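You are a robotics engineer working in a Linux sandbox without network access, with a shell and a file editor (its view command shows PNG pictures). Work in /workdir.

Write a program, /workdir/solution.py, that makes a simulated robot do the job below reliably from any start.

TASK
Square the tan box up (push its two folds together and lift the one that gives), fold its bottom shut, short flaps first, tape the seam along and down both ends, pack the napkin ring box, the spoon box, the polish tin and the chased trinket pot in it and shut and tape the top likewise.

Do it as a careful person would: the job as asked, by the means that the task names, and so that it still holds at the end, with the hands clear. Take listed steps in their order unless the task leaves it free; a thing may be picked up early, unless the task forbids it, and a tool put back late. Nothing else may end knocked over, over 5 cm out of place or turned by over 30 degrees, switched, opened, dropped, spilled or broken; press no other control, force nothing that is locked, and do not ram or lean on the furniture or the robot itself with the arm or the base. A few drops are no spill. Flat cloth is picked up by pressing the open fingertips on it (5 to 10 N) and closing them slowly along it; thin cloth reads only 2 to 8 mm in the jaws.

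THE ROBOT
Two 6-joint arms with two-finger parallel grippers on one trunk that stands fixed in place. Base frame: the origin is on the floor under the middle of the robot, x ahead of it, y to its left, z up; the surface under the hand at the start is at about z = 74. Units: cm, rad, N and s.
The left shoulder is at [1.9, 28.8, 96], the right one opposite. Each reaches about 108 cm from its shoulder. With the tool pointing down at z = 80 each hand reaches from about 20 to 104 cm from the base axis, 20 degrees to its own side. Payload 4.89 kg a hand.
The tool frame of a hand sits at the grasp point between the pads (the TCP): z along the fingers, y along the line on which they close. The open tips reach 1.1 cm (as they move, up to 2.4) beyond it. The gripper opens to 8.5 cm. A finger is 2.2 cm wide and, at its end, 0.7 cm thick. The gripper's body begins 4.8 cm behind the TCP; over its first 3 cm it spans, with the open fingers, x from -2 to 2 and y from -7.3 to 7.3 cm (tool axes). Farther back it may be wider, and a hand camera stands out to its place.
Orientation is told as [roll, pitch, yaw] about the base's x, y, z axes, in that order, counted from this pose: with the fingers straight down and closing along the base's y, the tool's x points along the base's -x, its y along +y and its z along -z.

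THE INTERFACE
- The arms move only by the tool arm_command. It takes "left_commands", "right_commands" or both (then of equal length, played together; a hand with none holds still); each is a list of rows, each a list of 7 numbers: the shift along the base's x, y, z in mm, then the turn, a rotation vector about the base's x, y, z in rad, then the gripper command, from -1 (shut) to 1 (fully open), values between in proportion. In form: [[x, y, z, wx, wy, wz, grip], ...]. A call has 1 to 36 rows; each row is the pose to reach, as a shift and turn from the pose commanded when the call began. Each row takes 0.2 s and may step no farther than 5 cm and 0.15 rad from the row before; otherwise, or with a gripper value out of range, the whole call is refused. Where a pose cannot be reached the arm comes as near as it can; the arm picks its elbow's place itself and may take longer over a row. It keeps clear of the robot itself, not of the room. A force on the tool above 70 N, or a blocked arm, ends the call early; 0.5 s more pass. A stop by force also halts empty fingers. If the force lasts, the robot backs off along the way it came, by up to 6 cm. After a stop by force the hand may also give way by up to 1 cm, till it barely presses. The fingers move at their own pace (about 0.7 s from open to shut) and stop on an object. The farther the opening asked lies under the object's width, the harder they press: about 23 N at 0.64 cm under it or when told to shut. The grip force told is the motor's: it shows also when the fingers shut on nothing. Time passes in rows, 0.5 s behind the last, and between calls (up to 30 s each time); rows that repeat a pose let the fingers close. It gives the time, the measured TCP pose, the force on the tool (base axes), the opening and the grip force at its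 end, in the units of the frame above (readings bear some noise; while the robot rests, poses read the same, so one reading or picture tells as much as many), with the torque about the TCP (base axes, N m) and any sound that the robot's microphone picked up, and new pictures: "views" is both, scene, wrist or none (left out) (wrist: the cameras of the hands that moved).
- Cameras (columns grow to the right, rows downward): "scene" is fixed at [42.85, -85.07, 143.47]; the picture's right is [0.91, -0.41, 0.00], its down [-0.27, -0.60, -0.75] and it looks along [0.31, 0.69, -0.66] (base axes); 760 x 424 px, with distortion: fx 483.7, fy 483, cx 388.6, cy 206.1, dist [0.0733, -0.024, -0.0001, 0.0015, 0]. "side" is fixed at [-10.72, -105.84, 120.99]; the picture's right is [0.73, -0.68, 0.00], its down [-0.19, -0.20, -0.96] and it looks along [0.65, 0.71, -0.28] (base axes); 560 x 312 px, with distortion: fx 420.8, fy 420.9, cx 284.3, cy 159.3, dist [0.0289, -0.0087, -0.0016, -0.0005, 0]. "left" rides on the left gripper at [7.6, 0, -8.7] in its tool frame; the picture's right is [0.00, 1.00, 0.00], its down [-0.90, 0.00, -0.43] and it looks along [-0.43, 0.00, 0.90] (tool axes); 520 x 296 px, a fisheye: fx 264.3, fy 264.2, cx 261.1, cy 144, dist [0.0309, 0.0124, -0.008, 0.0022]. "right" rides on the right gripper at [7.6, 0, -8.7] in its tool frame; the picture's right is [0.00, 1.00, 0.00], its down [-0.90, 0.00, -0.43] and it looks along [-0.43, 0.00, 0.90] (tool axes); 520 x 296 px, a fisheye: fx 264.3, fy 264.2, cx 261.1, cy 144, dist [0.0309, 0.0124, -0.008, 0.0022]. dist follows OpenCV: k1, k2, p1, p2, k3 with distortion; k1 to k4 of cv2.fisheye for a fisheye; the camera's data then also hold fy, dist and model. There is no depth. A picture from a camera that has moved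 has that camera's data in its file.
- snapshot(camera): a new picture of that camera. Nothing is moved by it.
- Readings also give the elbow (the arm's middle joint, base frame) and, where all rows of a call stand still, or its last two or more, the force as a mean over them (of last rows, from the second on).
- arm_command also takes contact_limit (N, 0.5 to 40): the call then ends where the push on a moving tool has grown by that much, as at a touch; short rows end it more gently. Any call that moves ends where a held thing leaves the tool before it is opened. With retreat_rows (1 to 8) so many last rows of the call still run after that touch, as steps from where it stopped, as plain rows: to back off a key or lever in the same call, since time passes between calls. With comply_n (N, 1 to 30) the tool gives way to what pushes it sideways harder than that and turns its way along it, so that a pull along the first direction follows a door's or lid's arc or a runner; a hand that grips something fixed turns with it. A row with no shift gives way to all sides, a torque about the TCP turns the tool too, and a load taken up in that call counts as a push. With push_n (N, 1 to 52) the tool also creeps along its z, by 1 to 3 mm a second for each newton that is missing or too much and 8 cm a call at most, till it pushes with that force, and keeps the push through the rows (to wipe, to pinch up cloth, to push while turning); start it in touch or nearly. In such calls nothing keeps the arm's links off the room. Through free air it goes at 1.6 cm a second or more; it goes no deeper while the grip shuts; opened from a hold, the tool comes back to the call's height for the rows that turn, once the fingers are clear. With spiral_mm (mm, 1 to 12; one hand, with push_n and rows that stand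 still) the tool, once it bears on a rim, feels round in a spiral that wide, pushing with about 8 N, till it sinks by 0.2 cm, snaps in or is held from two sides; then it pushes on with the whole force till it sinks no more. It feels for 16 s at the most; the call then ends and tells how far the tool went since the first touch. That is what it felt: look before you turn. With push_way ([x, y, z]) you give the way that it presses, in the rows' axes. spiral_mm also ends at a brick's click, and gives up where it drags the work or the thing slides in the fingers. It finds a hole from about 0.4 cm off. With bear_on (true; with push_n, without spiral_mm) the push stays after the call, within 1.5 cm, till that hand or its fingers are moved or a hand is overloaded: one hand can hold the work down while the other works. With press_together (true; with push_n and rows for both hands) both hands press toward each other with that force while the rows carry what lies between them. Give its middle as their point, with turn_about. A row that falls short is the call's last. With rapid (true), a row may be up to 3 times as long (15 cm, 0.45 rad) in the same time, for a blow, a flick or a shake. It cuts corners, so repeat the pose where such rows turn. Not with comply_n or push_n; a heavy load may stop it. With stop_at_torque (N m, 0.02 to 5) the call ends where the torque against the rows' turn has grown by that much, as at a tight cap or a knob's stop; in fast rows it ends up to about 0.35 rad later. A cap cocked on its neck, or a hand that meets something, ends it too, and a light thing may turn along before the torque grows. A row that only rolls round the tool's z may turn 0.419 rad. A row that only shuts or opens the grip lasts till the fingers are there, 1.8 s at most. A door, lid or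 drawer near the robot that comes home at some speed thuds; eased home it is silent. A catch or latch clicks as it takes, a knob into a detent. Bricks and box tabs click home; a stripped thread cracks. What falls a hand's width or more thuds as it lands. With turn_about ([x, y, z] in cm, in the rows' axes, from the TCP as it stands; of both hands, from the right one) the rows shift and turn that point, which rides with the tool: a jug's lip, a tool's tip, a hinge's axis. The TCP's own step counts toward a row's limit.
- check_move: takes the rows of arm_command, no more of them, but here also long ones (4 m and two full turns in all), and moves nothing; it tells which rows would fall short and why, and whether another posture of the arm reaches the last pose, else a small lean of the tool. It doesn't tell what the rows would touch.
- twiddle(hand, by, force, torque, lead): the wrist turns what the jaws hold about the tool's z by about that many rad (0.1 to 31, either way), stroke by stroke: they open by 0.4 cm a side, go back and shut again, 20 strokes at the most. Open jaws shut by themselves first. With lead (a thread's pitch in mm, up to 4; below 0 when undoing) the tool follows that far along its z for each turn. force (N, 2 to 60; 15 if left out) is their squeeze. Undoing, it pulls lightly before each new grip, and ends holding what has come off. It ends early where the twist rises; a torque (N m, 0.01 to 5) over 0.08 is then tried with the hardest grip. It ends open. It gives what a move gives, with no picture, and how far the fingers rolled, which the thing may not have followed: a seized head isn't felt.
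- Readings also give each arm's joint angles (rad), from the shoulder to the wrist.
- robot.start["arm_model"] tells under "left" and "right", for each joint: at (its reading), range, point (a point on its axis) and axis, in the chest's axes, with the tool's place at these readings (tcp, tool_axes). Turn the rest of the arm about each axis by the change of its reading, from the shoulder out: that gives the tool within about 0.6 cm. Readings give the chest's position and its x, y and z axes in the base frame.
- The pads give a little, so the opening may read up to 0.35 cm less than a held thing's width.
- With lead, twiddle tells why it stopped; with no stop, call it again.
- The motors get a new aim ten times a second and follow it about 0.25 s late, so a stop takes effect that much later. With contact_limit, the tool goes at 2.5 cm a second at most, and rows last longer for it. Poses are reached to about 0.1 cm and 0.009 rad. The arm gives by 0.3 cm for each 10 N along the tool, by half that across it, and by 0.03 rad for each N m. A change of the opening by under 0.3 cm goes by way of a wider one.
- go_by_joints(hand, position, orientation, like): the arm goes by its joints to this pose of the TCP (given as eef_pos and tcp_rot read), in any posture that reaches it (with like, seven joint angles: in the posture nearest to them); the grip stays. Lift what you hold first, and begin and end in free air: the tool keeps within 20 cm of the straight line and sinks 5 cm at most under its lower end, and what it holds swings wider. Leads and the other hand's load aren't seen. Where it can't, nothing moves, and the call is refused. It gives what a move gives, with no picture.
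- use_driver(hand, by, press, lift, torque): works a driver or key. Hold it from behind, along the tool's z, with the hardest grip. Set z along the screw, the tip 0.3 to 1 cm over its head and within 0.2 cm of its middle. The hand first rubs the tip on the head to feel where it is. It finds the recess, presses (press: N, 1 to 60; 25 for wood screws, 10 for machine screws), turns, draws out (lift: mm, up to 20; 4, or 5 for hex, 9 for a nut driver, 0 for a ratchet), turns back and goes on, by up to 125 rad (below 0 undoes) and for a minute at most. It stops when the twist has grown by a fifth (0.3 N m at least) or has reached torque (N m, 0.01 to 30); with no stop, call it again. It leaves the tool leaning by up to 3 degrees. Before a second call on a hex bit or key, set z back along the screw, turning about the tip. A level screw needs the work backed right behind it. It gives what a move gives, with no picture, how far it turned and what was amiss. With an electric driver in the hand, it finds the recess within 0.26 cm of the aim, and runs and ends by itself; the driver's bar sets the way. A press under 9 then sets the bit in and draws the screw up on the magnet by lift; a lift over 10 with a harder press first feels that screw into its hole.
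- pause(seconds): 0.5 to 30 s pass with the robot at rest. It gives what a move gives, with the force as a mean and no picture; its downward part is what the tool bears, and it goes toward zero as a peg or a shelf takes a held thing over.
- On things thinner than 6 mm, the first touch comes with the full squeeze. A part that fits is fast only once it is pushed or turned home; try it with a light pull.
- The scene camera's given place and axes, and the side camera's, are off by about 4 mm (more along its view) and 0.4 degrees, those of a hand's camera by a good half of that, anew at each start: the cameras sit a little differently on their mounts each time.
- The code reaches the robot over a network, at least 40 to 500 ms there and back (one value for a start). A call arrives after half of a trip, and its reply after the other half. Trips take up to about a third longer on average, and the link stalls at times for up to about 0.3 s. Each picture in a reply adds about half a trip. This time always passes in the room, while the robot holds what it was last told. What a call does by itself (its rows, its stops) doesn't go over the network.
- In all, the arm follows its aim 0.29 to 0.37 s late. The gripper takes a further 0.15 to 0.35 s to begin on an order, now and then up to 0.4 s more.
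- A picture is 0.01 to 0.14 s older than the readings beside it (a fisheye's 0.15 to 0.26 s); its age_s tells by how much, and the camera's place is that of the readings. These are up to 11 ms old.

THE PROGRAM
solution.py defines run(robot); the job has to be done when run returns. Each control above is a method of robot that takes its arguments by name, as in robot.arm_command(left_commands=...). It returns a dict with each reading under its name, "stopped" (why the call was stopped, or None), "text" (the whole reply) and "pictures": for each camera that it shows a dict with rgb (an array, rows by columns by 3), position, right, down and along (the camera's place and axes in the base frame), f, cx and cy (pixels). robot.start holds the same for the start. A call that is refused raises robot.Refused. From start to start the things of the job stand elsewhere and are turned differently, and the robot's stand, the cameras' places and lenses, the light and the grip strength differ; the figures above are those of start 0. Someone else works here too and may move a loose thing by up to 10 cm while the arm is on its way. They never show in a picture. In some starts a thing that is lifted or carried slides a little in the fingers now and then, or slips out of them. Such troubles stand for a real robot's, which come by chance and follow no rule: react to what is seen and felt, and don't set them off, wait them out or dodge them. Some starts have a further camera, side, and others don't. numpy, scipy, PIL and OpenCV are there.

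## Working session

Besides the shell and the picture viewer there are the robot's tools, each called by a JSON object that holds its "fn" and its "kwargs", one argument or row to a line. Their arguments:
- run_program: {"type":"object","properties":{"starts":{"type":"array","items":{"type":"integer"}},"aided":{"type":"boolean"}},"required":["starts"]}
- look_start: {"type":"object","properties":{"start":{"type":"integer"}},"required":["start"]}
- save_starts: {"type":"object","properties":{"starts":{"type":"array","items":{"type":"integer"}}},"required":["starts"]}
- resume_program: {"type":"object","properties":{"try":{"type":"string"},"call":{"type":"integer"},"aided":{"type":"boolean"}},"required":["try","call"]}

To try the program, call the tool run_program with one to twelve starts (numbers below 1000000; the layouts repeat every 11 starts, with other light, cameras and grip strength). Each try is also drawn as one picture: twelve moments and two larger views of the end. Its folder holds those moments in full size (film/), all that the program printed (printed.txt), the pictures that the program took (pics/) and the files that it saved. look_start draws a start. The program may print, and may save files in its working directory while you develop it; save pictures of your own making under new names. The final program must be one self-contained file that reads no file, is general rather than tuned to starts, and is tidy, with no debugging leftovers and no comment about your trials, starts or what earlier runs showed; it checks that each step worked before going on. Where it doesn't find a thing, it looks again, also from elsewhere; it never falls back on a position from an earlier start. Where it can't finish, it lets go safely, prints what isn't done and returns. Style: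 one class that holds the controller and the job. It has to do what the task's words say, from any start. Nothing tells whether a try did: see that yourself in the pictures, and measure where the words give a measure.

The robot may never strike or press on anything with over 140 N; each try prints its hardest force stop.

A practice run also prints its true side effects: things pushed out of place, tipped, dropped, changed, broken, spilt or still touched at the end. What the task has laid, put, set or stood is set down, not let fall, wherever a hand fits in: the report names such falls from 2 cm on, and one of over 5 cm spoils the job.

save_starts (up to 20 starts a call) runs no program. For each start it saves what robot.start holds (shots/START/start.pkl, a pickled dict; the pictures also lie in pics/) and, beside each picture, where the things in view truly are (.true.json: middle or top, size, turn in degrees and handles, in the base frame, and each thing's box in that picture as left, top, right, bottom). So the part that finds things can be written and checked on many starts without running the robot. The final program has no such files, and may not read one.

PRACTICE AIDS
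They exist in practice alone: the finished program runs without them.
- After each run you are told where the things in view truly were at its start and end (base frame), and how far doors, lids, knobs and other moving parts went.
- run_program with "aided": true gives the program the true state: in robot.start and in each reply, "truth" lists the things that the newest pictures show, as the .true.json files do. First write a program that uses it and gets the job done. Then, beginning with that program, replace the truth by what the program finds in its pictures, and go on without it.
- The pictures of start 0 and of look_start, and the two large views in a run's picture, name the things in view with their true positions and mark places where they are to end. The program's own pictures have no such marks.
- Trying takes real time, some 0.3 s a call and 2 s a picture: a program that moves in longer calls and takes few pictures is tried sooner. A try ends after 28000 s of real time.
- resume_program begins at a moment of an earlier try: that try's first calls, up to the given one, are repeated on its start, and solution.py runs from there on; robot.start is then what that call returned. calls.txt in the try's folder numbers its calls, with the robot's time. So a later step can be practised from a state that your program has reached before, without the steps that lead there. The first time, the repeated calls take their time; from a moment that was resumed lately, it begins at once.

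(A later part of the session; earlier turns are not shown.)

```bash
cd /workdir && wc -l src/*.py dev/*.py && cat src/a_head.py
```

```text
  377 src/a_head.py
  846 src/b_job.py
   63 src/c_dev.py
    9 dev/build.py
   39 dev/col.py
   17 dev/col2.py
   51 dev/dry.py
   25 dev/lay.py
   15 dev/mont.py
   49 dev/tp.py
 1491 total
"""Squares up a flat carton, tapes its bottom, packs four things in it and tapes its top.

Lengths are in cm, angles in degrees and forces in N, in the base frame. A shape is a list
of convex parts, each given by its corners; a place is [x, y, yaw, ...] on the table.
"""
import re
from collections import namedtuple
from functools import lru_cache, partial
from itertools import product

import cv2
import numpy as np
from scipy.optimize import minimize
from scipy.spatial import ConvexHull
from scipy.spatial.transform import Rotation

Pose = namedtuple("Pose", "at axes gap")
View = namedtuple("View", "eye axes colours light free")

X, Y, Z = np.eye(3)
DOWN = np.diag([-1.0, 1.0, -1.0])
LEFT, RIGHT = "left", "right"
SIDE = {LEFT: 1, RIGHT: -1}
TABLE = 74.0
OPEN = 8.5
GIVE = 0.033
CAMERA = np.array([7.6, 0, -8.7])
FOCAL, WIDTH, HEIGHT = 264.0, 800, 400
UPPER_ARM, FOREARM = 42.5, 39.2
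JOINT_LOW = np.array([-2.9, -1.6, 0.3, -1.08, 0.3, -2.98])
JOINT_HIGH = np.array([2.9, 1.9, 2.8, 4.7, 2.84, 2.98])
CELL = 0.5
GRID = np.dstack(np.mgrid[45:125:CELL, -95:65:CELL])

# The carton: half its length and width between the middles of its walls, and its card.
HALF_LONG, HALF_WIDE, WALL, FLAP, CARD = 11.18, 7.65, 11.2, 7.55, 0.35
HALF_TUBE = WALL / 2 + FLAP
HIGH_RIM, LOW_RIM, FLOOR = WALL + FLAP, WALL + 0.15, 2 * CARD
FLAT = 2.0

# The tape gun as it lies: x from the middle of its handle to the roller, z up.
GUN_HEIGHT = 2.9
GUN_GRIP = np.array([4.3, 0.4, 44.0])
GUN_ROLL = np.array([12.7, 2.8, 0])
GUN_ROLLER = np.array([23.5, -3.3, 0])
ROLLER_RADIUS, ROLLER_FORCE, TAPE_TAIL = 1.2, 6.0, 5.5

BOX, GUN, LEAFLET = "tan box", "tape gun", "leaflet"
NAPKIN, SPOON, TIN, POT = "napkin ring box", "spoon box", "polish tin", "chased trinket pot"
SIZE = {NAPKIN: (10.0, 4.8, 4.4), SPOON: (12.5, 4.4, 2.6), TIN: (5.4, 5.4, 3.0), POT: (5.4, 5.4, 3.8)}
ROUND = (TIN, POT)
COLOUR = {NAPKIN: "red", SPOON: "blue", TIN: "tin", POT: "metal"}
PACKING_PITCH = {NAPKIN: -8, SPOON: -8, TIN: 20, POT: 20}
APPROACH = 9.0


def unit(vector):
    return vector / np.linalg.norm(vector)


def turn(axis, angle):
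    return cv2.Rodrigues(axis * np.radians(angle))[0]


def sin(angle):
    return np.sin(np.radians(angle))


def cos(angle):
    return np.cos(np.radians(angle))


def ramp(value, zero, one):
    return np.clip((value - zero) / (one - zero), 0, 1)


def point(place, height=0.0):
    """The point at a height over a place on the table."""
    return np.array([place[0], place[1], TABLE + height])


def block(*spans):
    return np.array(list(product(*spans)), float)


def drum(radius, *heights):
    return np.array([[radius * cos(a), radius * sin(a), z] for a in range(0, 360, 15) for z in heights])


def placed(parts, place):
    axes, origin = turn(Z, place[2]), point(place)
    return [part @ axes.T + origin for part in parts]


def carried(parts, pose):
    return [part @ pose.axes.T + pose.at for part in parts]


def sheet(start, end, half):
    """A piece of card from one line to another; half is half of such a line."""
    out = unit(np.cross(end - start, half)) * CARD / 2
    return np.array([edge + i * half + j * out for edge in (start, end) for i in (-1, 1) for j in (-1, 1)])


def tube_shape(place):
    """The carton lying on a long wall; place[3] is how far its end walls have risen."""
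    rise = 2 * HALF_WIDE * (Z * sin(place[3]) - Y * cos(place[3]))
    left, right = (Y * side * HALF_LONG + Z * CARD / 2 for side in (1, -1))
    layer = Z * CARD * max(cos(place[3]), 0)
    walls = ((left, right), (right, right + rise), (left + layer, left + rise + layer),
             (left + rise + layer, right + rise + layer))
    return placed([sheet(*wall, X * HALF_TUBE) for wall in walls], place)


def box_shape(place, rim):
    """The standing carton; place[3:] is its skew and the folds of its left, right, far and near flap."""
    across = turn(Z, place[3]) @ X
    body = block((-1, 1), (-1, 1), (0, 1)) @ [across * (HALF_WIDE + CARD / 2), Y * (HALF_LONG + CARD / 2), Z * rim]
    parts = [body]
    ends = [(Y * side, HALF_LONG, across * (HALF_WIDE - CARD), rim - CARD) for side in (1, -1)]
    sides = [(across * side, HALF_WIDE, Y * (HALF_LONG - CARD / 2), rim) for side in (1, -1)]
    for (out, offset, half, height), fold in zip(ends + sides, place[4:]):
        hinge = out * offset + Z * height
        parts.append(sheet(hinge, hinge + FLAP * (Z * cos(fold) - out * sin(fold)), half))
    return placed(parts, place)


def item_parts(name):
    length, width, height = SIZE[name]
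    if name in ROUND:
        return [drum(width / 2, 0, height)]
    return [block((-length / 2, length / 2), (-width / 2, width / 2), (0, height))]


def item_face(name):
    """What shows of an item: the pot's side mirrors the table, so only its lid does."""
    if name == POT:
        return [np.vstack([drum(2.65, 3.25), drum(1.5, 3.8)])]
    return [drum(2.7, 0.4, 3.0)] if name == TIN else item_parts(name)


def gun_blue():
    return [block((-6, 7), (-1.1, 1.1), (-1.5, 1.5)), drum(3.7, 2.5) + GUN_ROLL]


def gun_parts():
    return gun_blue() + [drum(5.5, -2.4, 2.4) + GUN_ROLL, block((7, 24.7), (-4.5, 0), (-2.9, 2.9))]


def lying_gun(parts, place):
    return placed([part + Z * GUN_HEIGHT for part in parts], place)


def leaflet_parts():
    return [np.vstack([block((-9.7, 9.7), (-21, 21), (0,)), block((0,), (-21, 21), (26.5,))])]


def leaflet_foot():
    return [np.vstack([block((-9.7,), (-21, 21), (0,)), block((-7.5,), (-21, 21), (6,))])]


def tip_reach(gap):
    """How far the fingertips stand beyond the TCP."""
    return float(np.interp(gap, [0, 2, 4, 6, 7.5, 8.5], [2.42, 2.38, 2.2, 1.87, 1.47, 1.1]))


def hand_parts(gap):
    """The gripper in its tool frame: pads, links and knuckles, then the body, its plug and the camera."""
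    tip, inner = tip_reach(gap), gap / 2
    finger = [block((-1.1, 1.1), (inner, inner + 0.75), (tip - 3.8, tip)),
              block((-1.9, 1.9), (inner, inner + 3.0), (tip - 6.5, tip - 3.6)),
              block((-2, 2), (0, 6.4 + gap / 9.5), (-9.5, -5.5))]
    body = [block((-3.8, 3.8), (-3.8, 3.8), (-22, -7)), block((-5.4, -3), (-2, 2), (-12.3, -8.4)),
            block((3, 10), (-2, 2), (-11.8, -8.4))]
    return finger + [part * [1, -1, 1] for part in finger] + body


def project(view, points):
    local = (points - view.eye) @ view.axes
    return FOCAL * local[..., :2] / np.maximum(local[..., 2:], 0.5) + (WIDTH / 2, HEIGHT / 2)


def outline(view, parts, grow=0):
    """The mask of the pixels that a shape covers."""
    mask = np.zeros((HEIGHT, WIDTH), np.uint8)
    for part in parts:
        cv2.fillConvexPoly(mask, cv2.convexHull(np.int32(project(view, part) * 16)), 1, shift=4)
    return cv2.dilate(mask, np.ones((2 * grow + 1,) * 2, np.uint8)) if grow else mask


def sample(view, image, points):
    """The values of an image at an array of points, zero outside it."""
    pixels = np.float32(project(view, points))
    values = cv2.remap(np.float32(image), pixels.reshape(-1, *pixels.shape[-2:]), None, cv2.INTER_LINEAR)
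    return values.reshape(points.shape[:-1] + image.shape[2:])


def level(height):
    """The grid over the table, at a height."""
    return np.dstack([GRID, np.full(GRID.shape[:2], TABLE + height)])


def disc_mean(image, inner, outer):
    """The mean of a map of the grid over a ring around each cell."""
    cells = int(outer / CELL)
    radius = np.hypot(*np.mgrid[-cells:cells + 1, -cells:cells + 1]) * CELL
    kernel = np.float32((radius >= inner) & (radius <= outer))
    return cv2.filter2D(image, -1, kernel / kernel.sum())


def straightened(picture):
    """A fisheye picture as a pinhole camera would take it, and the mask of its valid pixels."""
    lens = np.array([[picture["f"], 0, picture["cx"]], [0, picture["fy"], picture["cy"]], [0, 0, 1]])
    pinhole = np.array([[FOCAL, 0, WIDTH / 2], [0, FOCAL, HEIGHT / 2], [0, 0, 1]])
    maps = cv2.fisheye.initUndistortRectifyMap(lens, np.array(picture["dist"], float), np.eye(3), pinhole,
                                               (WIDTH, HEIGHT), cv2.CV_32F)
    rgb = cv2.GaussianBlur(np.float32(picture["rgb"]), (0, 0), 0.9)
    valid = cv2.remap(np.ones(rgb.shape[:2], np.uint8), *maps, cv2.INTER_NEAREST)
    return cv2.remap(rgb, *maps, cv2.INTER_LINEAR, borderMode=cv2.BORDER_REPLICATE), valid


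def colour_classes(tint):
    """How much each pixel looks like each material; tint is log red/green, blue/green and light over the wood's."""
    red, blue, light = np.moveaxis(tint, -1, 0)
    warm, cool = red + blue / 2, blue - red / 2
    not_wood = ramp(warm, -0.025, -0.075)
    green = ramp(warm, -0.25, -0.45) * ramp(blue, 0.1, 0)
    cream = ramp(warm, -0.08, -0.16) * ramp(light, 0.3, 0.55)
    return {"wood": ramp(abs(warm), 0.09, 0.05) * ramp(abs(cool), 0.3, 0.22),
            "card": not_wood * ramp(cool, 0.12, 0.02) * ramp(red, -0.3, -0.2),
            "orange": ramp(cool, -0.25, -0.45),
            "red": ramp(warm, 0.1, 0.3),
            "blue": ramp(blue, 0.2, 0.36) * ramp(red, -0.2, -0.34),
            "green": green,
            "tin": np.maximum(green, cream),
            "metal": ramp(warm, -0.04, -0.1) * ramp(cool, 0, 0.08),
            "paper": not_wood * ramp(light, -0.4, 0)}


def evidence(view, colour, hidden=()):
    """An image that is 1 where the colour is, -1 where it is not and 0 where something else may hide it."""
    return (2 * view.colours[colour] - 1) * (view.free > outline(view, hidden, 2))


def blob(proofs, height, inner, outer):
    """Where over the table the evidence best fills a disc at a height, with little in a ring around it."""
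    votes = [sample(view, proof, level(height)) for view, proof in proofs]
    filled = np.float32(np.clip(np.sum(votes, axis=0) / np.maximum(np.count_nonzero(votes, axis=0), 1), 0, 1))
    score = disc_mean(filled, 0, inner) - disc_mean(filled, outer, outer + 1.5)
    return GRID[np.unravel_index(score.argmax(), score.shape)]


def fit(proofs, shape, guesses, steps):
    """The parameters at which a shape best covers the evidence in some views; a step of 0 fixes one."""
    steps = np.array(steps, float)
    basis = np.diag(steps)[steps > 0]

    def cost(shift, origin):
        parts = shape(origin + shift @ basis)
        masks = [outline(view, parts) for view, _ in proofs]
        return -sum(cv2.mean(proof, mask)[0] * cv2.countNonZero(mask) for (_, proof), mask in zip(proofs, masks))

    def descend(origin, scale, tolerance):
        simplex = np.vstack([np.zeros(len(basis)), np.eye(len(basis)) * scale])
        found = minimize(cost, simplex[0], (origin,), "Nelder-Mead",
                         options={"initial_simplex": simplex, "xatol": tolerance, "fatol": np.inf})
        return found.fun, origin + found.x @ basis

    best = min((descend(np.array(guess, float), 1, 0.2) for guess in guesses), key=lambda found: found[0])[1]
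    for scale in (-0.6, 0.3):
        best = descend(best, scale, 0.02)[1]
    return best


def contrast(proofs, parts):
    """How well a shape stands out in the evidence, from 0 to 1: its inside against the band around it."""
    inside, around = [], []
    for view, proof in proofs:
        mask = outline(view, parts)
        inside.append(proof[(mask > 0) & (proof != 0)])
        around.append(proof[(outline(view, parts, 7) > outline(view, parts, 2)) & (proof != 0)])
    inside, around = np.concatenate(inside), np.concatenate(around)
    return (inside.mean() - around.mean()) / 2 if min(len(inside), len(around)) > 60 else 0.0


def skin(parts, spacing):
    """Points over the corners, edges and diagonals of a shape."""
    points = []
    for part in parts:
        for a, b in product(range(len(part)), repeat=2):
            if a < b:
                points.append(np.linspace(part[a], part[b], 2 + int(np.linalg.norm(part[a] - part[b]) / spacing)))
    return np.unique(np.vstack(points).round(2), axis=0)


@lru_cache(maxsize=None)
def hand_skin(gap):
    return skin(hand_parts(gap), 3.0)


def faces(parts):
    return [ConvexHull(part).equations for part in parts]


def clearance(points, solids):
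    """The least distance of points from convex solids, each given by its faces; below 0 inside."""
    return min((np.min(np.max(points @ solid[:, :3].T + solid[:, 3], axis=1)) for solid in solids), default=np.inf)


def facing(yaw, pitch=0.0, roll=0.0):
    """Tool axes with the camera looking along yaw, and the fingers swung from straight down that way by pitch."""
    return turn(Z, yaw) @ turn(X, roll) @ turn(Y, -pitch) @ DOWN


def shifted(pose, shift, gap=None):
    return Pose(pose.at + shift, pose.axes, pose.gap if gap is None else gap)


def raised(way, height):
    return {hand: shifted(pose, Z * height) for hand, pose in way.items()}


def touching(axes, gap, spot, normal=Z):
    """The pose in which the fingertips just touch a surface around a spot."""
    stand_off = 1.1 * abs(axes[:, 0] @ normal) + (gap / 2 + 0.7) * abs(axes[:, 1] @ normal)
    return Pose(spot + normal * stand_off - axes[:, 2] * tip_reach(gap), axes, gap)


def lookout(eye, yaw, pitch):
    axes = facing(yaw, pitch)
    return Pose(np.array(eye, float) - axes @ CAMERA, axes, OPEN)


def arm_joints(hand, pose):
    """The six joint angles (rad) for a pose, those of the left arm mirrored; None if it is out of reach."""
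    mirror = np.diag([1.0, -SIDE[hand], 1.0])
    across, closing, along = (mirror @ pose.axes @ mirror).T
    wrist = mirror @ pose.at - 24.2 * along - (6, -42, 96)
    pan = np.arctan2(wrist[1], wrist[0]) - np.arcsin(13.4 / max(np.hypot(*wrist[:2]), 13.4))
    out = np.array([np.cos(pan), np.sin(pan), 0])
    tilt = np.arctan2(-along @ out, -along[2])
    link = np.cos(tilt) * out - np.sin(tilt) * Z
    far, high = (wrist - 10 * link) @ out, wrist[2] - 10 * link[2]
    bend = (far ** 2 + high ** 2 - UPPER_ARM ** 2 - FOREARM ** 2) / (2 * UPPER_ARM * FOREARM)
    if abs(bend) > 1:
        return None
    elbow = np.arccos(bend)
    lift = np.arctan2(far, high) - np.arctan2(FOREARM * np.sin(elbow), UPPER_ARM + FOREARM * bend)
    nod = (lift + elbow - tilt + 1.335) % (2 * np.pi) - 1.335
    return np.array([pan, lift, elbow, nod, np.arccos(along[1] * out[0] - along[0] * out[1]),
                     np.arctan2(closing @ link, -across @ link)])


def reaches(hand, *poses):
    for pose in poses:
        joints = arm_joints(hand, pose)
        if joints is None or np.any(joints < JOINT_LOW) or np.any(joints > JOINT_HIGH):
            return False
    return True


def sweep(hand, start, end):
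    """The motion between two poses as a function of 0..1, and its angle; it rolls the way that the wrist can."""
    axis = np.cross(start.axes[:, 2], end.axes[:, 2]) + 1e-12
    swing = np.degrees(np.arctan2(np.linalg.norm(axis), start.axes[:, 2] @ end.axes[:, 2]))
    rest = (turn(unit(axis), swing) @ start.axes).T @ end.axes
    roll = np.degrees(np.arctan2(rest[1, 0], rest[0, 0]))

    def between(part):
        axes = turn(unit(axis), swing * part) @ start.axes @ turn(Z, roll * part)
        return Pose(start.at + (end.at - start.at) * part, axes, end.gap)

    if abs(roll) > 3:
        joints = [arm_joints(hand, between(part)) for part in np.linspace(0, 1, 9)]
        wrist = [angles[5] for angles in joints if angles is not None] or [0.0]
        roll -= SIDE[hand] * np.degrees(wrist[-1] - np.unwrap(wrist)[-1])
    return between, np.hypot(swing, roll)
```

```bash
cd /workdir && sed -n 1,420p src/b_job.py
```

```text
class Packer:
    """Drives both arms through the job. A step that goes wrong raises RuntimeError and is tried again."""

    def __init__(self, robot):
        self.robot = robot
        self.reading = robot.start
        self.aim = {hand: self.measured(hand) for hand in SIDE}
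        self.held = {}
        self.heard = ""
        self.wood = {}
        self.place = {}
        self.shape = {}
        self.table = None
        self.bench = None
        self.rim = None
        self.packed = []

    # Moving

    def measured(self, hand):
        axes = Rotation.from_euler("xyz", self.reading[hand + "_tcp_rot"]).as_matrix() @ DOWN
        return Pose(np.array(self.reading[hand + "_eef_pos"], float), axes, self.reading[hand + "_finger_gap"])

    def force(self, hand):
        return np.array(self.reading.get(hand + "_mean force", self.reading[hand + "_wrist_force"]), float)

    def settle(self, *hands):
        """Takes the measured poses as the commanded ones."""
        for hand in hands:
            self.aim[hand] = self.measured(hand)._replace(gap=self.aim[hand].gap)

    def rows(self, ways, step, spin):
        """Cuts ways, each a pose for one or both hands, into rows of at most step cm and spin degrees."""
        now = {hand: self.aim[hand] for hand in SIDE if any(hand in way for way in ways)}
        rows = []
        for way in ways:
            goal = {**now, **way}
            sweeps = {hand: sweep(hand, now[hand], goal[hand]) for hand in now}
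            count = max(max(np.linalg.norm(goal[hand].at - now[hand].at) / step, sweeps[hand][1] / spin) for hand in now)
            for part in np.linspace(0, 1, int(count) + 2)[1:]:
                rows.append({hand: sweeps[hand][0](part) for hand in now})
            now = goal
        return rows

    def command(self, hand, pose):
        aim = self.aim[hand]
        rotation = Rotation.from_matrix(pose.axes @ aim.axes.T).as_rotvec()
        return [float(value) for value in (*(pose.at - aim.at) * 10, *rotation, min(2 * pose.gap / OPEN - 1, 1))]

    def move(self, *ways, step=4.5, spin=8.0, hold=0, touch=None):
        """Takes the hands through the ways. With touch (N) it ends at a contact, and then returns True."""
        rows = self.rows(ways, step, spin)
        rows += rows[-1:] * hold
        while rows:
            batch = rows[:36]
            call = {hand + "_commands": [self.command(hand, row[hand]) for row in batch] for hand in batch[0]}
            self.reading = self.robot.arm_command(**call, **({"contact_limit": touch} if touch else {}))
            self.aim.update(batch[-1])
            text, stopped = self.reading["text"], self.reading["stopped"]
            self.heard += " ".join(re.findall(r"heard:.*", text))
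            if not stopped and "short by" not in text:
                rows = rows[len(batch):]
                continue
            self.settle(*SIDE)
            if not stopped:
                raise RuntimeError("a pose is out of reach")
            if "as much as was asked" in stopped:
                return True
            if "held thing left" not in stopped:
                raise RuntimeError("a hand ran into something")
            self.check_hold()
            rows = rows[int(re.search(r"row (\d+)", stopped).group(1)) - 1:]
        return False

    def check_hold(self):
        for hand, name in list(self.held.items()):
            if self.measured(hand).gap < 1.5:
                del self.held[hand]
                raise RuntimeError(f"the {name} is not in the fingers")

    def ceiling(self):
        """A height of the TCP at which the hands pass over everything that they work on."""
        return max(part[:, 2].max() for part in self.shape.get(BOX, [Z[None] * TABLE])) + 9

    def travel(self, way, **options):
        """Takes the hands up, across and down to a way."""
        def lifted(hand, pose):
            high = shifted(pose, Z * max(self.ceiling() - pose.at[2], 0))
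            inward = unit(np.array([6, 42 * SIDE[hand], high.at[2]]) - high.at)
            nearer = (shifted(high, inward * back) for back in range(0, 20, 2))
            return next((choice for choice in nearer if reaches(hand, choice)), high)

        self.move({hand: lifted(hand, self.aim[hand]) for hand in way},
                  {hand: lifted(hand, pose) for hand, pose in way.items()}, way, **options)

    def press(self, way, force):
        """Lets the fingertips bear down with about that force from poses in which they just touch."""
        self.move(raised(way, -force * GIVE / 2), step=0.5, hold=3)
        extra = {hand: np.clip((force - self.force(hand)[2]) * GIVE, -0.5, 0.8) for hand in way}
        self.move({hand: shifted(self.aim[hand], -Z * extra[hand]) for hand in way}, step=0.5, hold=3)
        if min(self.force(hand)[2] for hand in way) < force / 3:
            raise RuntimeError("the fingers do not bear on the card")

    # Seeing

    def look(self, *hands):
        self.settle(*hands)
        return [self.view(hand) for hand in hands]

    def view(self, hand):
        picture = self.robot.snapshot(camera=hand)["pictures"][hand]
        rgb, valid = straightened(picture)
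        log = np.log(rgb + 3)
        tint = np.dstack([log[..., 0] - log[..., 1], log[..., 2] - log[..., 1], log.mean(axis=2)])
        axes = np.column_stack([picture[key] for key in ("right", "down", "along")])
        view = View(np.array(picture["position"], float), axes, None, tint[..., 2], valid)
        if hand not in self.wood:
            spots = level(0)[40:100:2, 70:250:2]
            seen = sample(view, tint, spots)[sample(view, valid, spots) > 0.99]
            self.wood[hand] = np.median(seen, axis=0)
            for _ in range(4):
                distance = np.linalg.norm((seen - self.wood[hand])[:, :2], axis=1)
                self.wood[hand] = np.median(seen[distance <= np.median(distance)], axis=0)
        pose = self.measured(hand)
        fingers = outline(view, carried(hand_parts(pose.gap)[:6], pose), 5)
        return view._replace(colours=colour_classes(tint - self.wood[hand]), free=np.uint8(valid > fingers))

    def others(self, *names):
        return [part for name, parts in self.shape.items() if name not in names for part in parts]

    def proofs(self, views, colour, *names):
        """The evidence for a colour, blanked where known things other than the named ones are."""
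        return [(view, evidence(view, colour, self.others(*names))) for view in views]

    def note(self, name, place):
        place = self.place[name] = np.array(place, float)
        if name == BOX:
            self.shape[name] = box_shape(place, self.rim) if self.rim else tube_shape(place)
        elif name == GUN:
            self.shape[name] = lying_gun(gun_parts(), place)
        else:
            self.shape[name] = placed(leaflet_parts() if name == LEAFLET else item_parts(name), place)

    def match(self, name, proofs, shape, guesses, steps, least=0.55):
        """Fits a thing to the evidence and notes its place if it stands out there."""
        place = fit(proofs, shape, guesses, steps)
        found = contrast(proofs, shape(place)) > least
        if found:
            self.note(name, place)
        return found

    def see_gun(self, views):
        roll = blob(self.proofs(views, "orange", GUN), 5, 6, 9)
        guesses = [[*(roll - (turn(Z, yaw) @ GUN_ROLL)[:2]), yaw] for yaw in range(-180, 180, 20)]
        return self.match(GUN, self.proofs(views, "blue", GUN), lambda place: lying_gun(gun_blue(), place),
                          guesses, [1, 1, 5])

    def see_leaflet(self, views):
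        proofs = self.proofs(views, "paper", LEAFLET)
        places = [[x, y, 0] for x in range(100, 126, 4) for y in range(-50, 21, 10)]
        best = max(places, key=lambda place: contrast(proofs, placed(leaflet_foot(), place)))
        return self.match(LEAFLET, proofs, lambda place: placed(leaflet_foot(), place), [best], [1.5, 3, 4], 0.4)

    def see_flat_carton(self, views):
        """Finds the flat carton; the slots between its flaps lie nearer to the fold that stays down."""
        proofs = self.proofs(views, "card", BOX)
        middle = blob(proofs, 1, 13, 24)
        guesses = [[*(middle + (turn(Z, yaw) @ Y)[:2] * HALF_WIDE), yaw, FLAT] for yaw in range(-75, 90, 30)]
        if not self.match(BOX, proofs, tube_shape, guesses, [2, 2, 8, 0], 0.8):
            return False

        def slot_depth(place):
            spots = placed([block(np.r_[-12:-6:0.5, 6.5:12.5:0.5], np.arange(-5.5, -2.4, 0.1), (1.1,))], place)[0]
            profiles = [sample(view, view.light, spots.reshape(24, -1, 3)).mean(axis=0) for view in views]
            return sum(np.median(profile) - profile.min() for profile in profiles)

        x, y, yaw, _ = self.place[BOX]
        turned = [x + 2 * HALF_WIDE * sin(yaw), y - 2 * HALF_WIDE * cos(yaw), yaw % 360 - 180, FLAT]
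        self.note(BOX, max([x, y, (yaw + 180) % 360 - 180, FLAT], turned, key=slot_depth))
        return True

    def see_box(self, views):
        """Finds the opened carton again, lying or standing, within a hand's width of where it was."""
        proofs = self.proofs(views, "card", BOX, LEAFLET, *self.packed)
        proofs = [(view, proof * (outline(view, [part for name in self.packed for part in self.shape[name]], 3) == 0))
                  for view, proof in proofs]
        shape = (lambda place: box_shape(place, self.rim)) if self.rim else tube_shape
        known = self.place[BOX]
        rough = fit(proofs, shape, [known], [3, 3, 6] + [0] * (len(known) - 3))
        folds = [0 if fold > 70 else 5 for fold in known[4:]]
        skew = 8 if not self.rim else 3 if self.rim > LOW_RIM and known[6] < 70 else 0
        return self.match(BOX, proofs, shape, [rough], [0.6, 0.6, 2, skew] + folds, 0.75)

    def see_item(self, name, views, near=None):
        """Finds an item anywhere in the views, or near a place."""
        proofs = self.proofs(views, COLOUR[name], name, *([] if name == POT and near is None else [BOX]))
        length, _, height = SIZE[name]
        if near is None:
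            spot = blob(proofs, 0.75 * height, length / 2 - 0.4, length / 2 + 1.5)
            guesses = [[*spot, yaw] for yaw in ([0] if name in ROUND else [0, 45, 90, 135])]
        else:
            guesses = [near]
        return self.match(name, proofs, lambda place: placed(item_face(name), place), guesses,
                          [1, 1, 0 if name in ROUND else 12], 0.55 if near is None else 0.3)

    def search(self, name, see, ways):
        """Looks from each of the ways in turn until see finds the thing."""
        for way in ways:
            self.travel(way, hold=2)
            if see(self.look(*way)):
                return
        raise RuntimeError(f"the {name} is not to be seen")

    def overviews(self, *hands):
        """Ways from which the hands see their halves of the table."""
        eyes = {LEFT: [(42, 16, 125), (50, 34, 120), (36, -2, 128)], RIGHT: [(42, -42, 125), (50, -58, 120), (36, -46, 128)]}
        return [{hand: lookout(eyes[hand][index], 0, 18) for hand in hands} for index in range(3)]

    def box_views(self):
        """Ways from which both hands see the box obliquely."""
        middle = point(self.place[BOX], 48)
        return [{hand: lookout(middle - turn(Z, -side * yaw) @ X * distance, -side * yaw, pitch)
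                 for hand, side in SIDE.items()} for yaw, distance, pitch in ((55, 33, 26), (40, 38, 29), (70, 30, 22))]

    def find_box(self):
        self.search(BOX, self.see_box, self.box_views())

    def find_item(self, name):
        self.search(name, lambda views: self.see_item(name, views), self.overviews(LEFT))

    def survey(self):
        """Finds the things and the bare table, and picks the place to work at."""
        for way in self.overviews(LEFT, RIGHT):
            self.travel(way, hold=2)
            views = self.look(LEFT, RIGHT)
            if GUN not in self.place:
                self.see_gun(views[1:])
            if BOX not in self.place:
                self.see_flat_carton(views)
            if LEAFLET not in self.place:
                self.see_leaflet(views)
            for name in SIZE:
                if name not in self.place:
                    self.see_item(name, views[:1])
            missing = [name for name in (GUN, BOX, *SIZE) if name not in self.place]
            if not missing:
                break
        else:
            raise RuntimeError(f"the {missing[0]} is not to be seen")
        wood = [np.maximum(view.colours["wood"], outline(view, self.others(BOX), 3)) * view.free for view in views]
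        bare = np.max([sample(view, np.maximum(seen, view.colours["card"] * view.free), level(0))
                       for view, seen in zip(views, wood)], axis=0)
        self.table = np.uint8(cv2.medianBlur(np.uint8(bare * 255), 9) > 127)
        edge = np.median(GRID[self.table[:, 70:250].argmax(axis=0), 0, 0])
        beside_gun = max(part[:, 1].max() for part in self.shape[GUN]) + 31
        self.bench = np.array([max(73.0, edge + 13), max(-7.0, beside_gun), 0.0])

    # Handling the items

    def grip_pose(self, name, place, yaw, pitch, roll):
        """The pose for taking an item, with the fingers a little apart from it."""
        _, width, height = SIZE[name]
        axes = facing(place[2] + yaw, pitch, roll)
        foot = max(height - 2.3, 0.7) if name != POT else 0.8
        pose = touching(axes, width, point(place, foot))
        contact = (foot + min(height, 3.2 if name == POT else height)) / 2
        pad = pose.at + axes[:, 2] * (TABLE + contact - pose.at[2]) / axes[2, 2]
        return shifted(pose, point(place, contact) - pad, width + 2)

    def grip_room(self, name, place, grip, solids):
        """The room around the hand as it comes down to an item with a grip; below 0 if there is none."""
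        pose = self.grip_pose(name, place, *grip)
        poses = [shifted(pose, -pose.axes[:, 2] * back) for back in (0, 4, APPROACH)]
        if not reaches(LEFT, *poses, shifted(pose, Z * 3)):
            return -1.0
        points = np.vstack([carried([hand_skin(round(pose.gap, 1))], each)[0] for each in poses])
        return min(clearance(points, solids), 4 * (points[:, 2].min() - TABLE))

    def choose_grip(self, name, place, solids, packing):
        """The best (yaw, pitch, roll) for an item, or None. To go into the box the hand needs a certain pitch."""
        yaws = range(0, 360, 20) if name in ROUND else (0, 180)
        if packing:
            grips = product(yaws, [PACKING_PITCH[name]], [0])
        else:
            grips = product(yaws, range(-45, 46, 15) if name in ROUND else range(-50, 41, 5), (0, -8, 8, -15, 15))

        def cost(grip):
            joints = arm_joints(LEFT, self.grip_pose(name, place, *grip))
            return np.inf if joints is None else abs(grip[1]) + 4 * abs(grip[2]) + 4 * abs(joints[5])

        grips = [grip for grip in sorted(grips, key=cost) if cost(grip) < np.inf]
        for room in (1.0,) if packing else (1.0, 0.2):
            for grip in grips:
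                if self.grip_room(name, place, grip, solids) > room:
                    return grip
        return None

    def pick(self, name, packing):
        """Takes an item with the left hand, after a last look from close by, and returns the grip."""
        for _ in range(4):
            grip = self.choose_grip(name, self.place[name], faces(self.others(name)), packing)
            if grip is None:
                raise RuntimeError(f"there is no way to take the {name}")
            planned = self.grip_pose(name, self.place[name], *grip)
            yaw = self.place[name][2]
            self.travel({LEFT: shifted(planned, -planned.axes[:, 2] * APPROACH)}, hold=2)
            if not self.see_item(name, self.look(LEFT)):
                self.find_item(name)
                continue
            self.place[name][2] = yaw + (self.place[name][2] - yaw + 90) % 180 - 90
            pose = self.grip_pose(name, self.place[name], *grip)
            if np.linalg.norm(pose.at - planned.at) > 1.8 or abs(self.place[name][2] - yaw) > 10:
                continue
            self.move({LEFT: shifted(pose, -pose.axes[:, 2] * 4.5)})
            if self.move({LEFT: pose}, step=0.5, touch=6):
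                continue
            self.move({LEFT: pose._replace(gap=0)}, hold=2)
            if 2 < self.measured(LEFT).gap < SIZE[name][1] + 0.6:
                self.held[LEFT] = name
                self.move({LEFT: shifted(pose, Z * 2, 0)}, step=1)
                return grip
            self.move({LEFT: pose}, hold=1)
        raise RuntimeError(f"the fingers miss the {name}")

    def set_down(self, pose):
        """Lowers the item in the left hand until it stands, about at a pose, and lets go of it."""
        self.move({LEFT: shifted(pose, Z * 1.5, 0)}, step=1.5, hold=1)
        self.check_hold()
        self.move({LEFT: shifted(pose, -Z * 1.0, 0)}, step=0.2, touch=3)
        del self.held[LEFT]
        self.move({LEFT: self.aim[LEFT]._replace(gap=self.measured(LEFT).gap + 1.0)}, hold=2)

    def drag_path(self):
        """Places of the flat carton on its way to the bench, turning when that keeps it clearest."""
        start = self.place[BOX]
        ends = [place[:2] - (turn(Z, place[2]) @ Y)[:2] * HALF_WIDE for place in (start, self.bench)]

        def path(lag):
            places = []
            for part in np.linspace(0, 1, 13):
                yaw = start[2] * (1 - part ** lag)
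                middle = ends[0] + (ends[1] - ends[0]) * part
                places.append([*(middle + (turn(Z, yaw) @ Y)[:2] * HALF_WIDE), yaw, FLAT])
            return places

        solids = faces(self.others(BOX, *SIZE))
        rim = skin([block((-HALF_TUBE, HALF_TUBE), (-26, 11), (0.5,))], 1.5)
        return max(map(path, (1, 2, 4, 0.6)),
                   key=lambda places: min(2, clearance(np.vstack([placed([rim], p)[0] for p in places[1:]]), solids)))

    def work_zone(self):
        """The solids that the items have to keep out of, and those that will be in the way of packing."""
        zone = placed([block((-15, 15), (-30, 18), (0, 5))], self.bench)
        if not self.rim:
            zone += [np.vstack(tube_shape(place)) for place in self.drag_path()]
        return faces(zone), faces(placed([block((-9, 9), (-12.5, 12.5), (0, LOW_RIM + FLAP))], self.bench))

    def lies_well(self, name, place, zone, box):
        """Whether an item at a place is out of the way and can be taken from there into the box."""
        points = placed([skin(item_parts(name)[:1], 2.0) if name not in ROUND else drum(2.7, 0.5)], place)[0]
        return (clearance(points * (1, 1, 0) + Z * (TABLE + 0.5), zone) > 1.5
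                and self.choose_grip(name, place, box + faces(self.others(name, BOX)), True) is not None)

    def parking_places(self, name, zone, box):
        """Free places for an item, the best first."""
        free = self.table.copy()
        for part in self.others(name):
            cv2.fillConvexPoly(free, cv2.convexHull(np.int32((part[:, 1::-1] - GRID[0, 0, ::-1]) / CELL)), 0)
        room = cv2.distanceTransform(free, cv2.DIST_L2, 5) * CELL
        length, width, _ = SIZE[name]
        now = self.place[name]
        choices = []
        for x, y, yaw in product(range(62, 94, 2), range(12, 48, 2), [0] if name in ROUND else range(-90, 91, 30)):
            place = np.array([x, y, now[2] + yaw])
            spine = placed([np.outer(np.linspace(-0.5, 0.5, 5), X * (length - width))], place)[0]
            around = room[tuple(np.int32((spine[:, :2] - GRID[0, 0]) / CELL).T)].min() - width / 2
            if around > 2:
                choices.append((np.hypot(*(place - now)[:2]) + abs(yaw) / 15 - 8 * min(around, 4.5), tuple(place)))
        return (np.array(place) for _, place in sorted(choices)
                if self.lies_well(name, np.array(place), zone, box)
                and self.lies_well(name, place + np.array([0.8, -0.8, 0]), zone, box))

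    def park(self, name):
        """Moves an item to where it is out of the way and within easy reach."""
        grip = self.pick(name, False)
        solids = faces(self.others(name))
        places = (place for place in self.parking_places(name, *self.work_zone())
                  if self.grip_room(name, place, grip, solids) > 0.8)
        place = next(places, self.place[name])
        start, pose = self.aim[LEFT], self.grip_pose(name, place, *grip)
        lifts = (shifted(start, Z * 4.5), shifted(start, -start.axes[:, 2] * 5))
        self.move({LEFT: lifts[0] if reaches(LEFT, lifts[0]) else lifts[1]}, {LEFT: shifted(pose, Z * 6.5, 0)}, step=2.5)
        self.set_down(pose)
        self.note(name, place)
        self.move({LEFT: shifted(self.aim[LEFT], -pose.axes[:, 2] * APPROACH)}, step=2.5)

    def clear_bench(self):
        """Parks the items that lie in the carton's way, the leftmost first."""
        zone, box = self.work_zone()
        for _ in range(2 * len(SIZE)):
            astray = [name for name in SIZE if not self.lies_well(name, self.place[name], zone, box)]
            if not astray:
                return
            self.park(max(astray, key=lambda name: self.place[name][1]))
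        raise RuntimeError("there is no room for the items")

    # Squaring the carton up

    def find_flat_carton(self):
        self.search(BOX, self.see_flat_carton, self.overviews(LEFT, RIGHT))

    def draw_carton_in(self):
        """Slides the flat carton to the bench under two fingertips, its folds to the left and right."""
        for _ in range(5):
            self.find_flat_carton()
            off = self.place[BOX][:3] - self.bench
            if np.hypot(*off[:2]) < 1.5 and abs(off[2]) < 4:
                return
```

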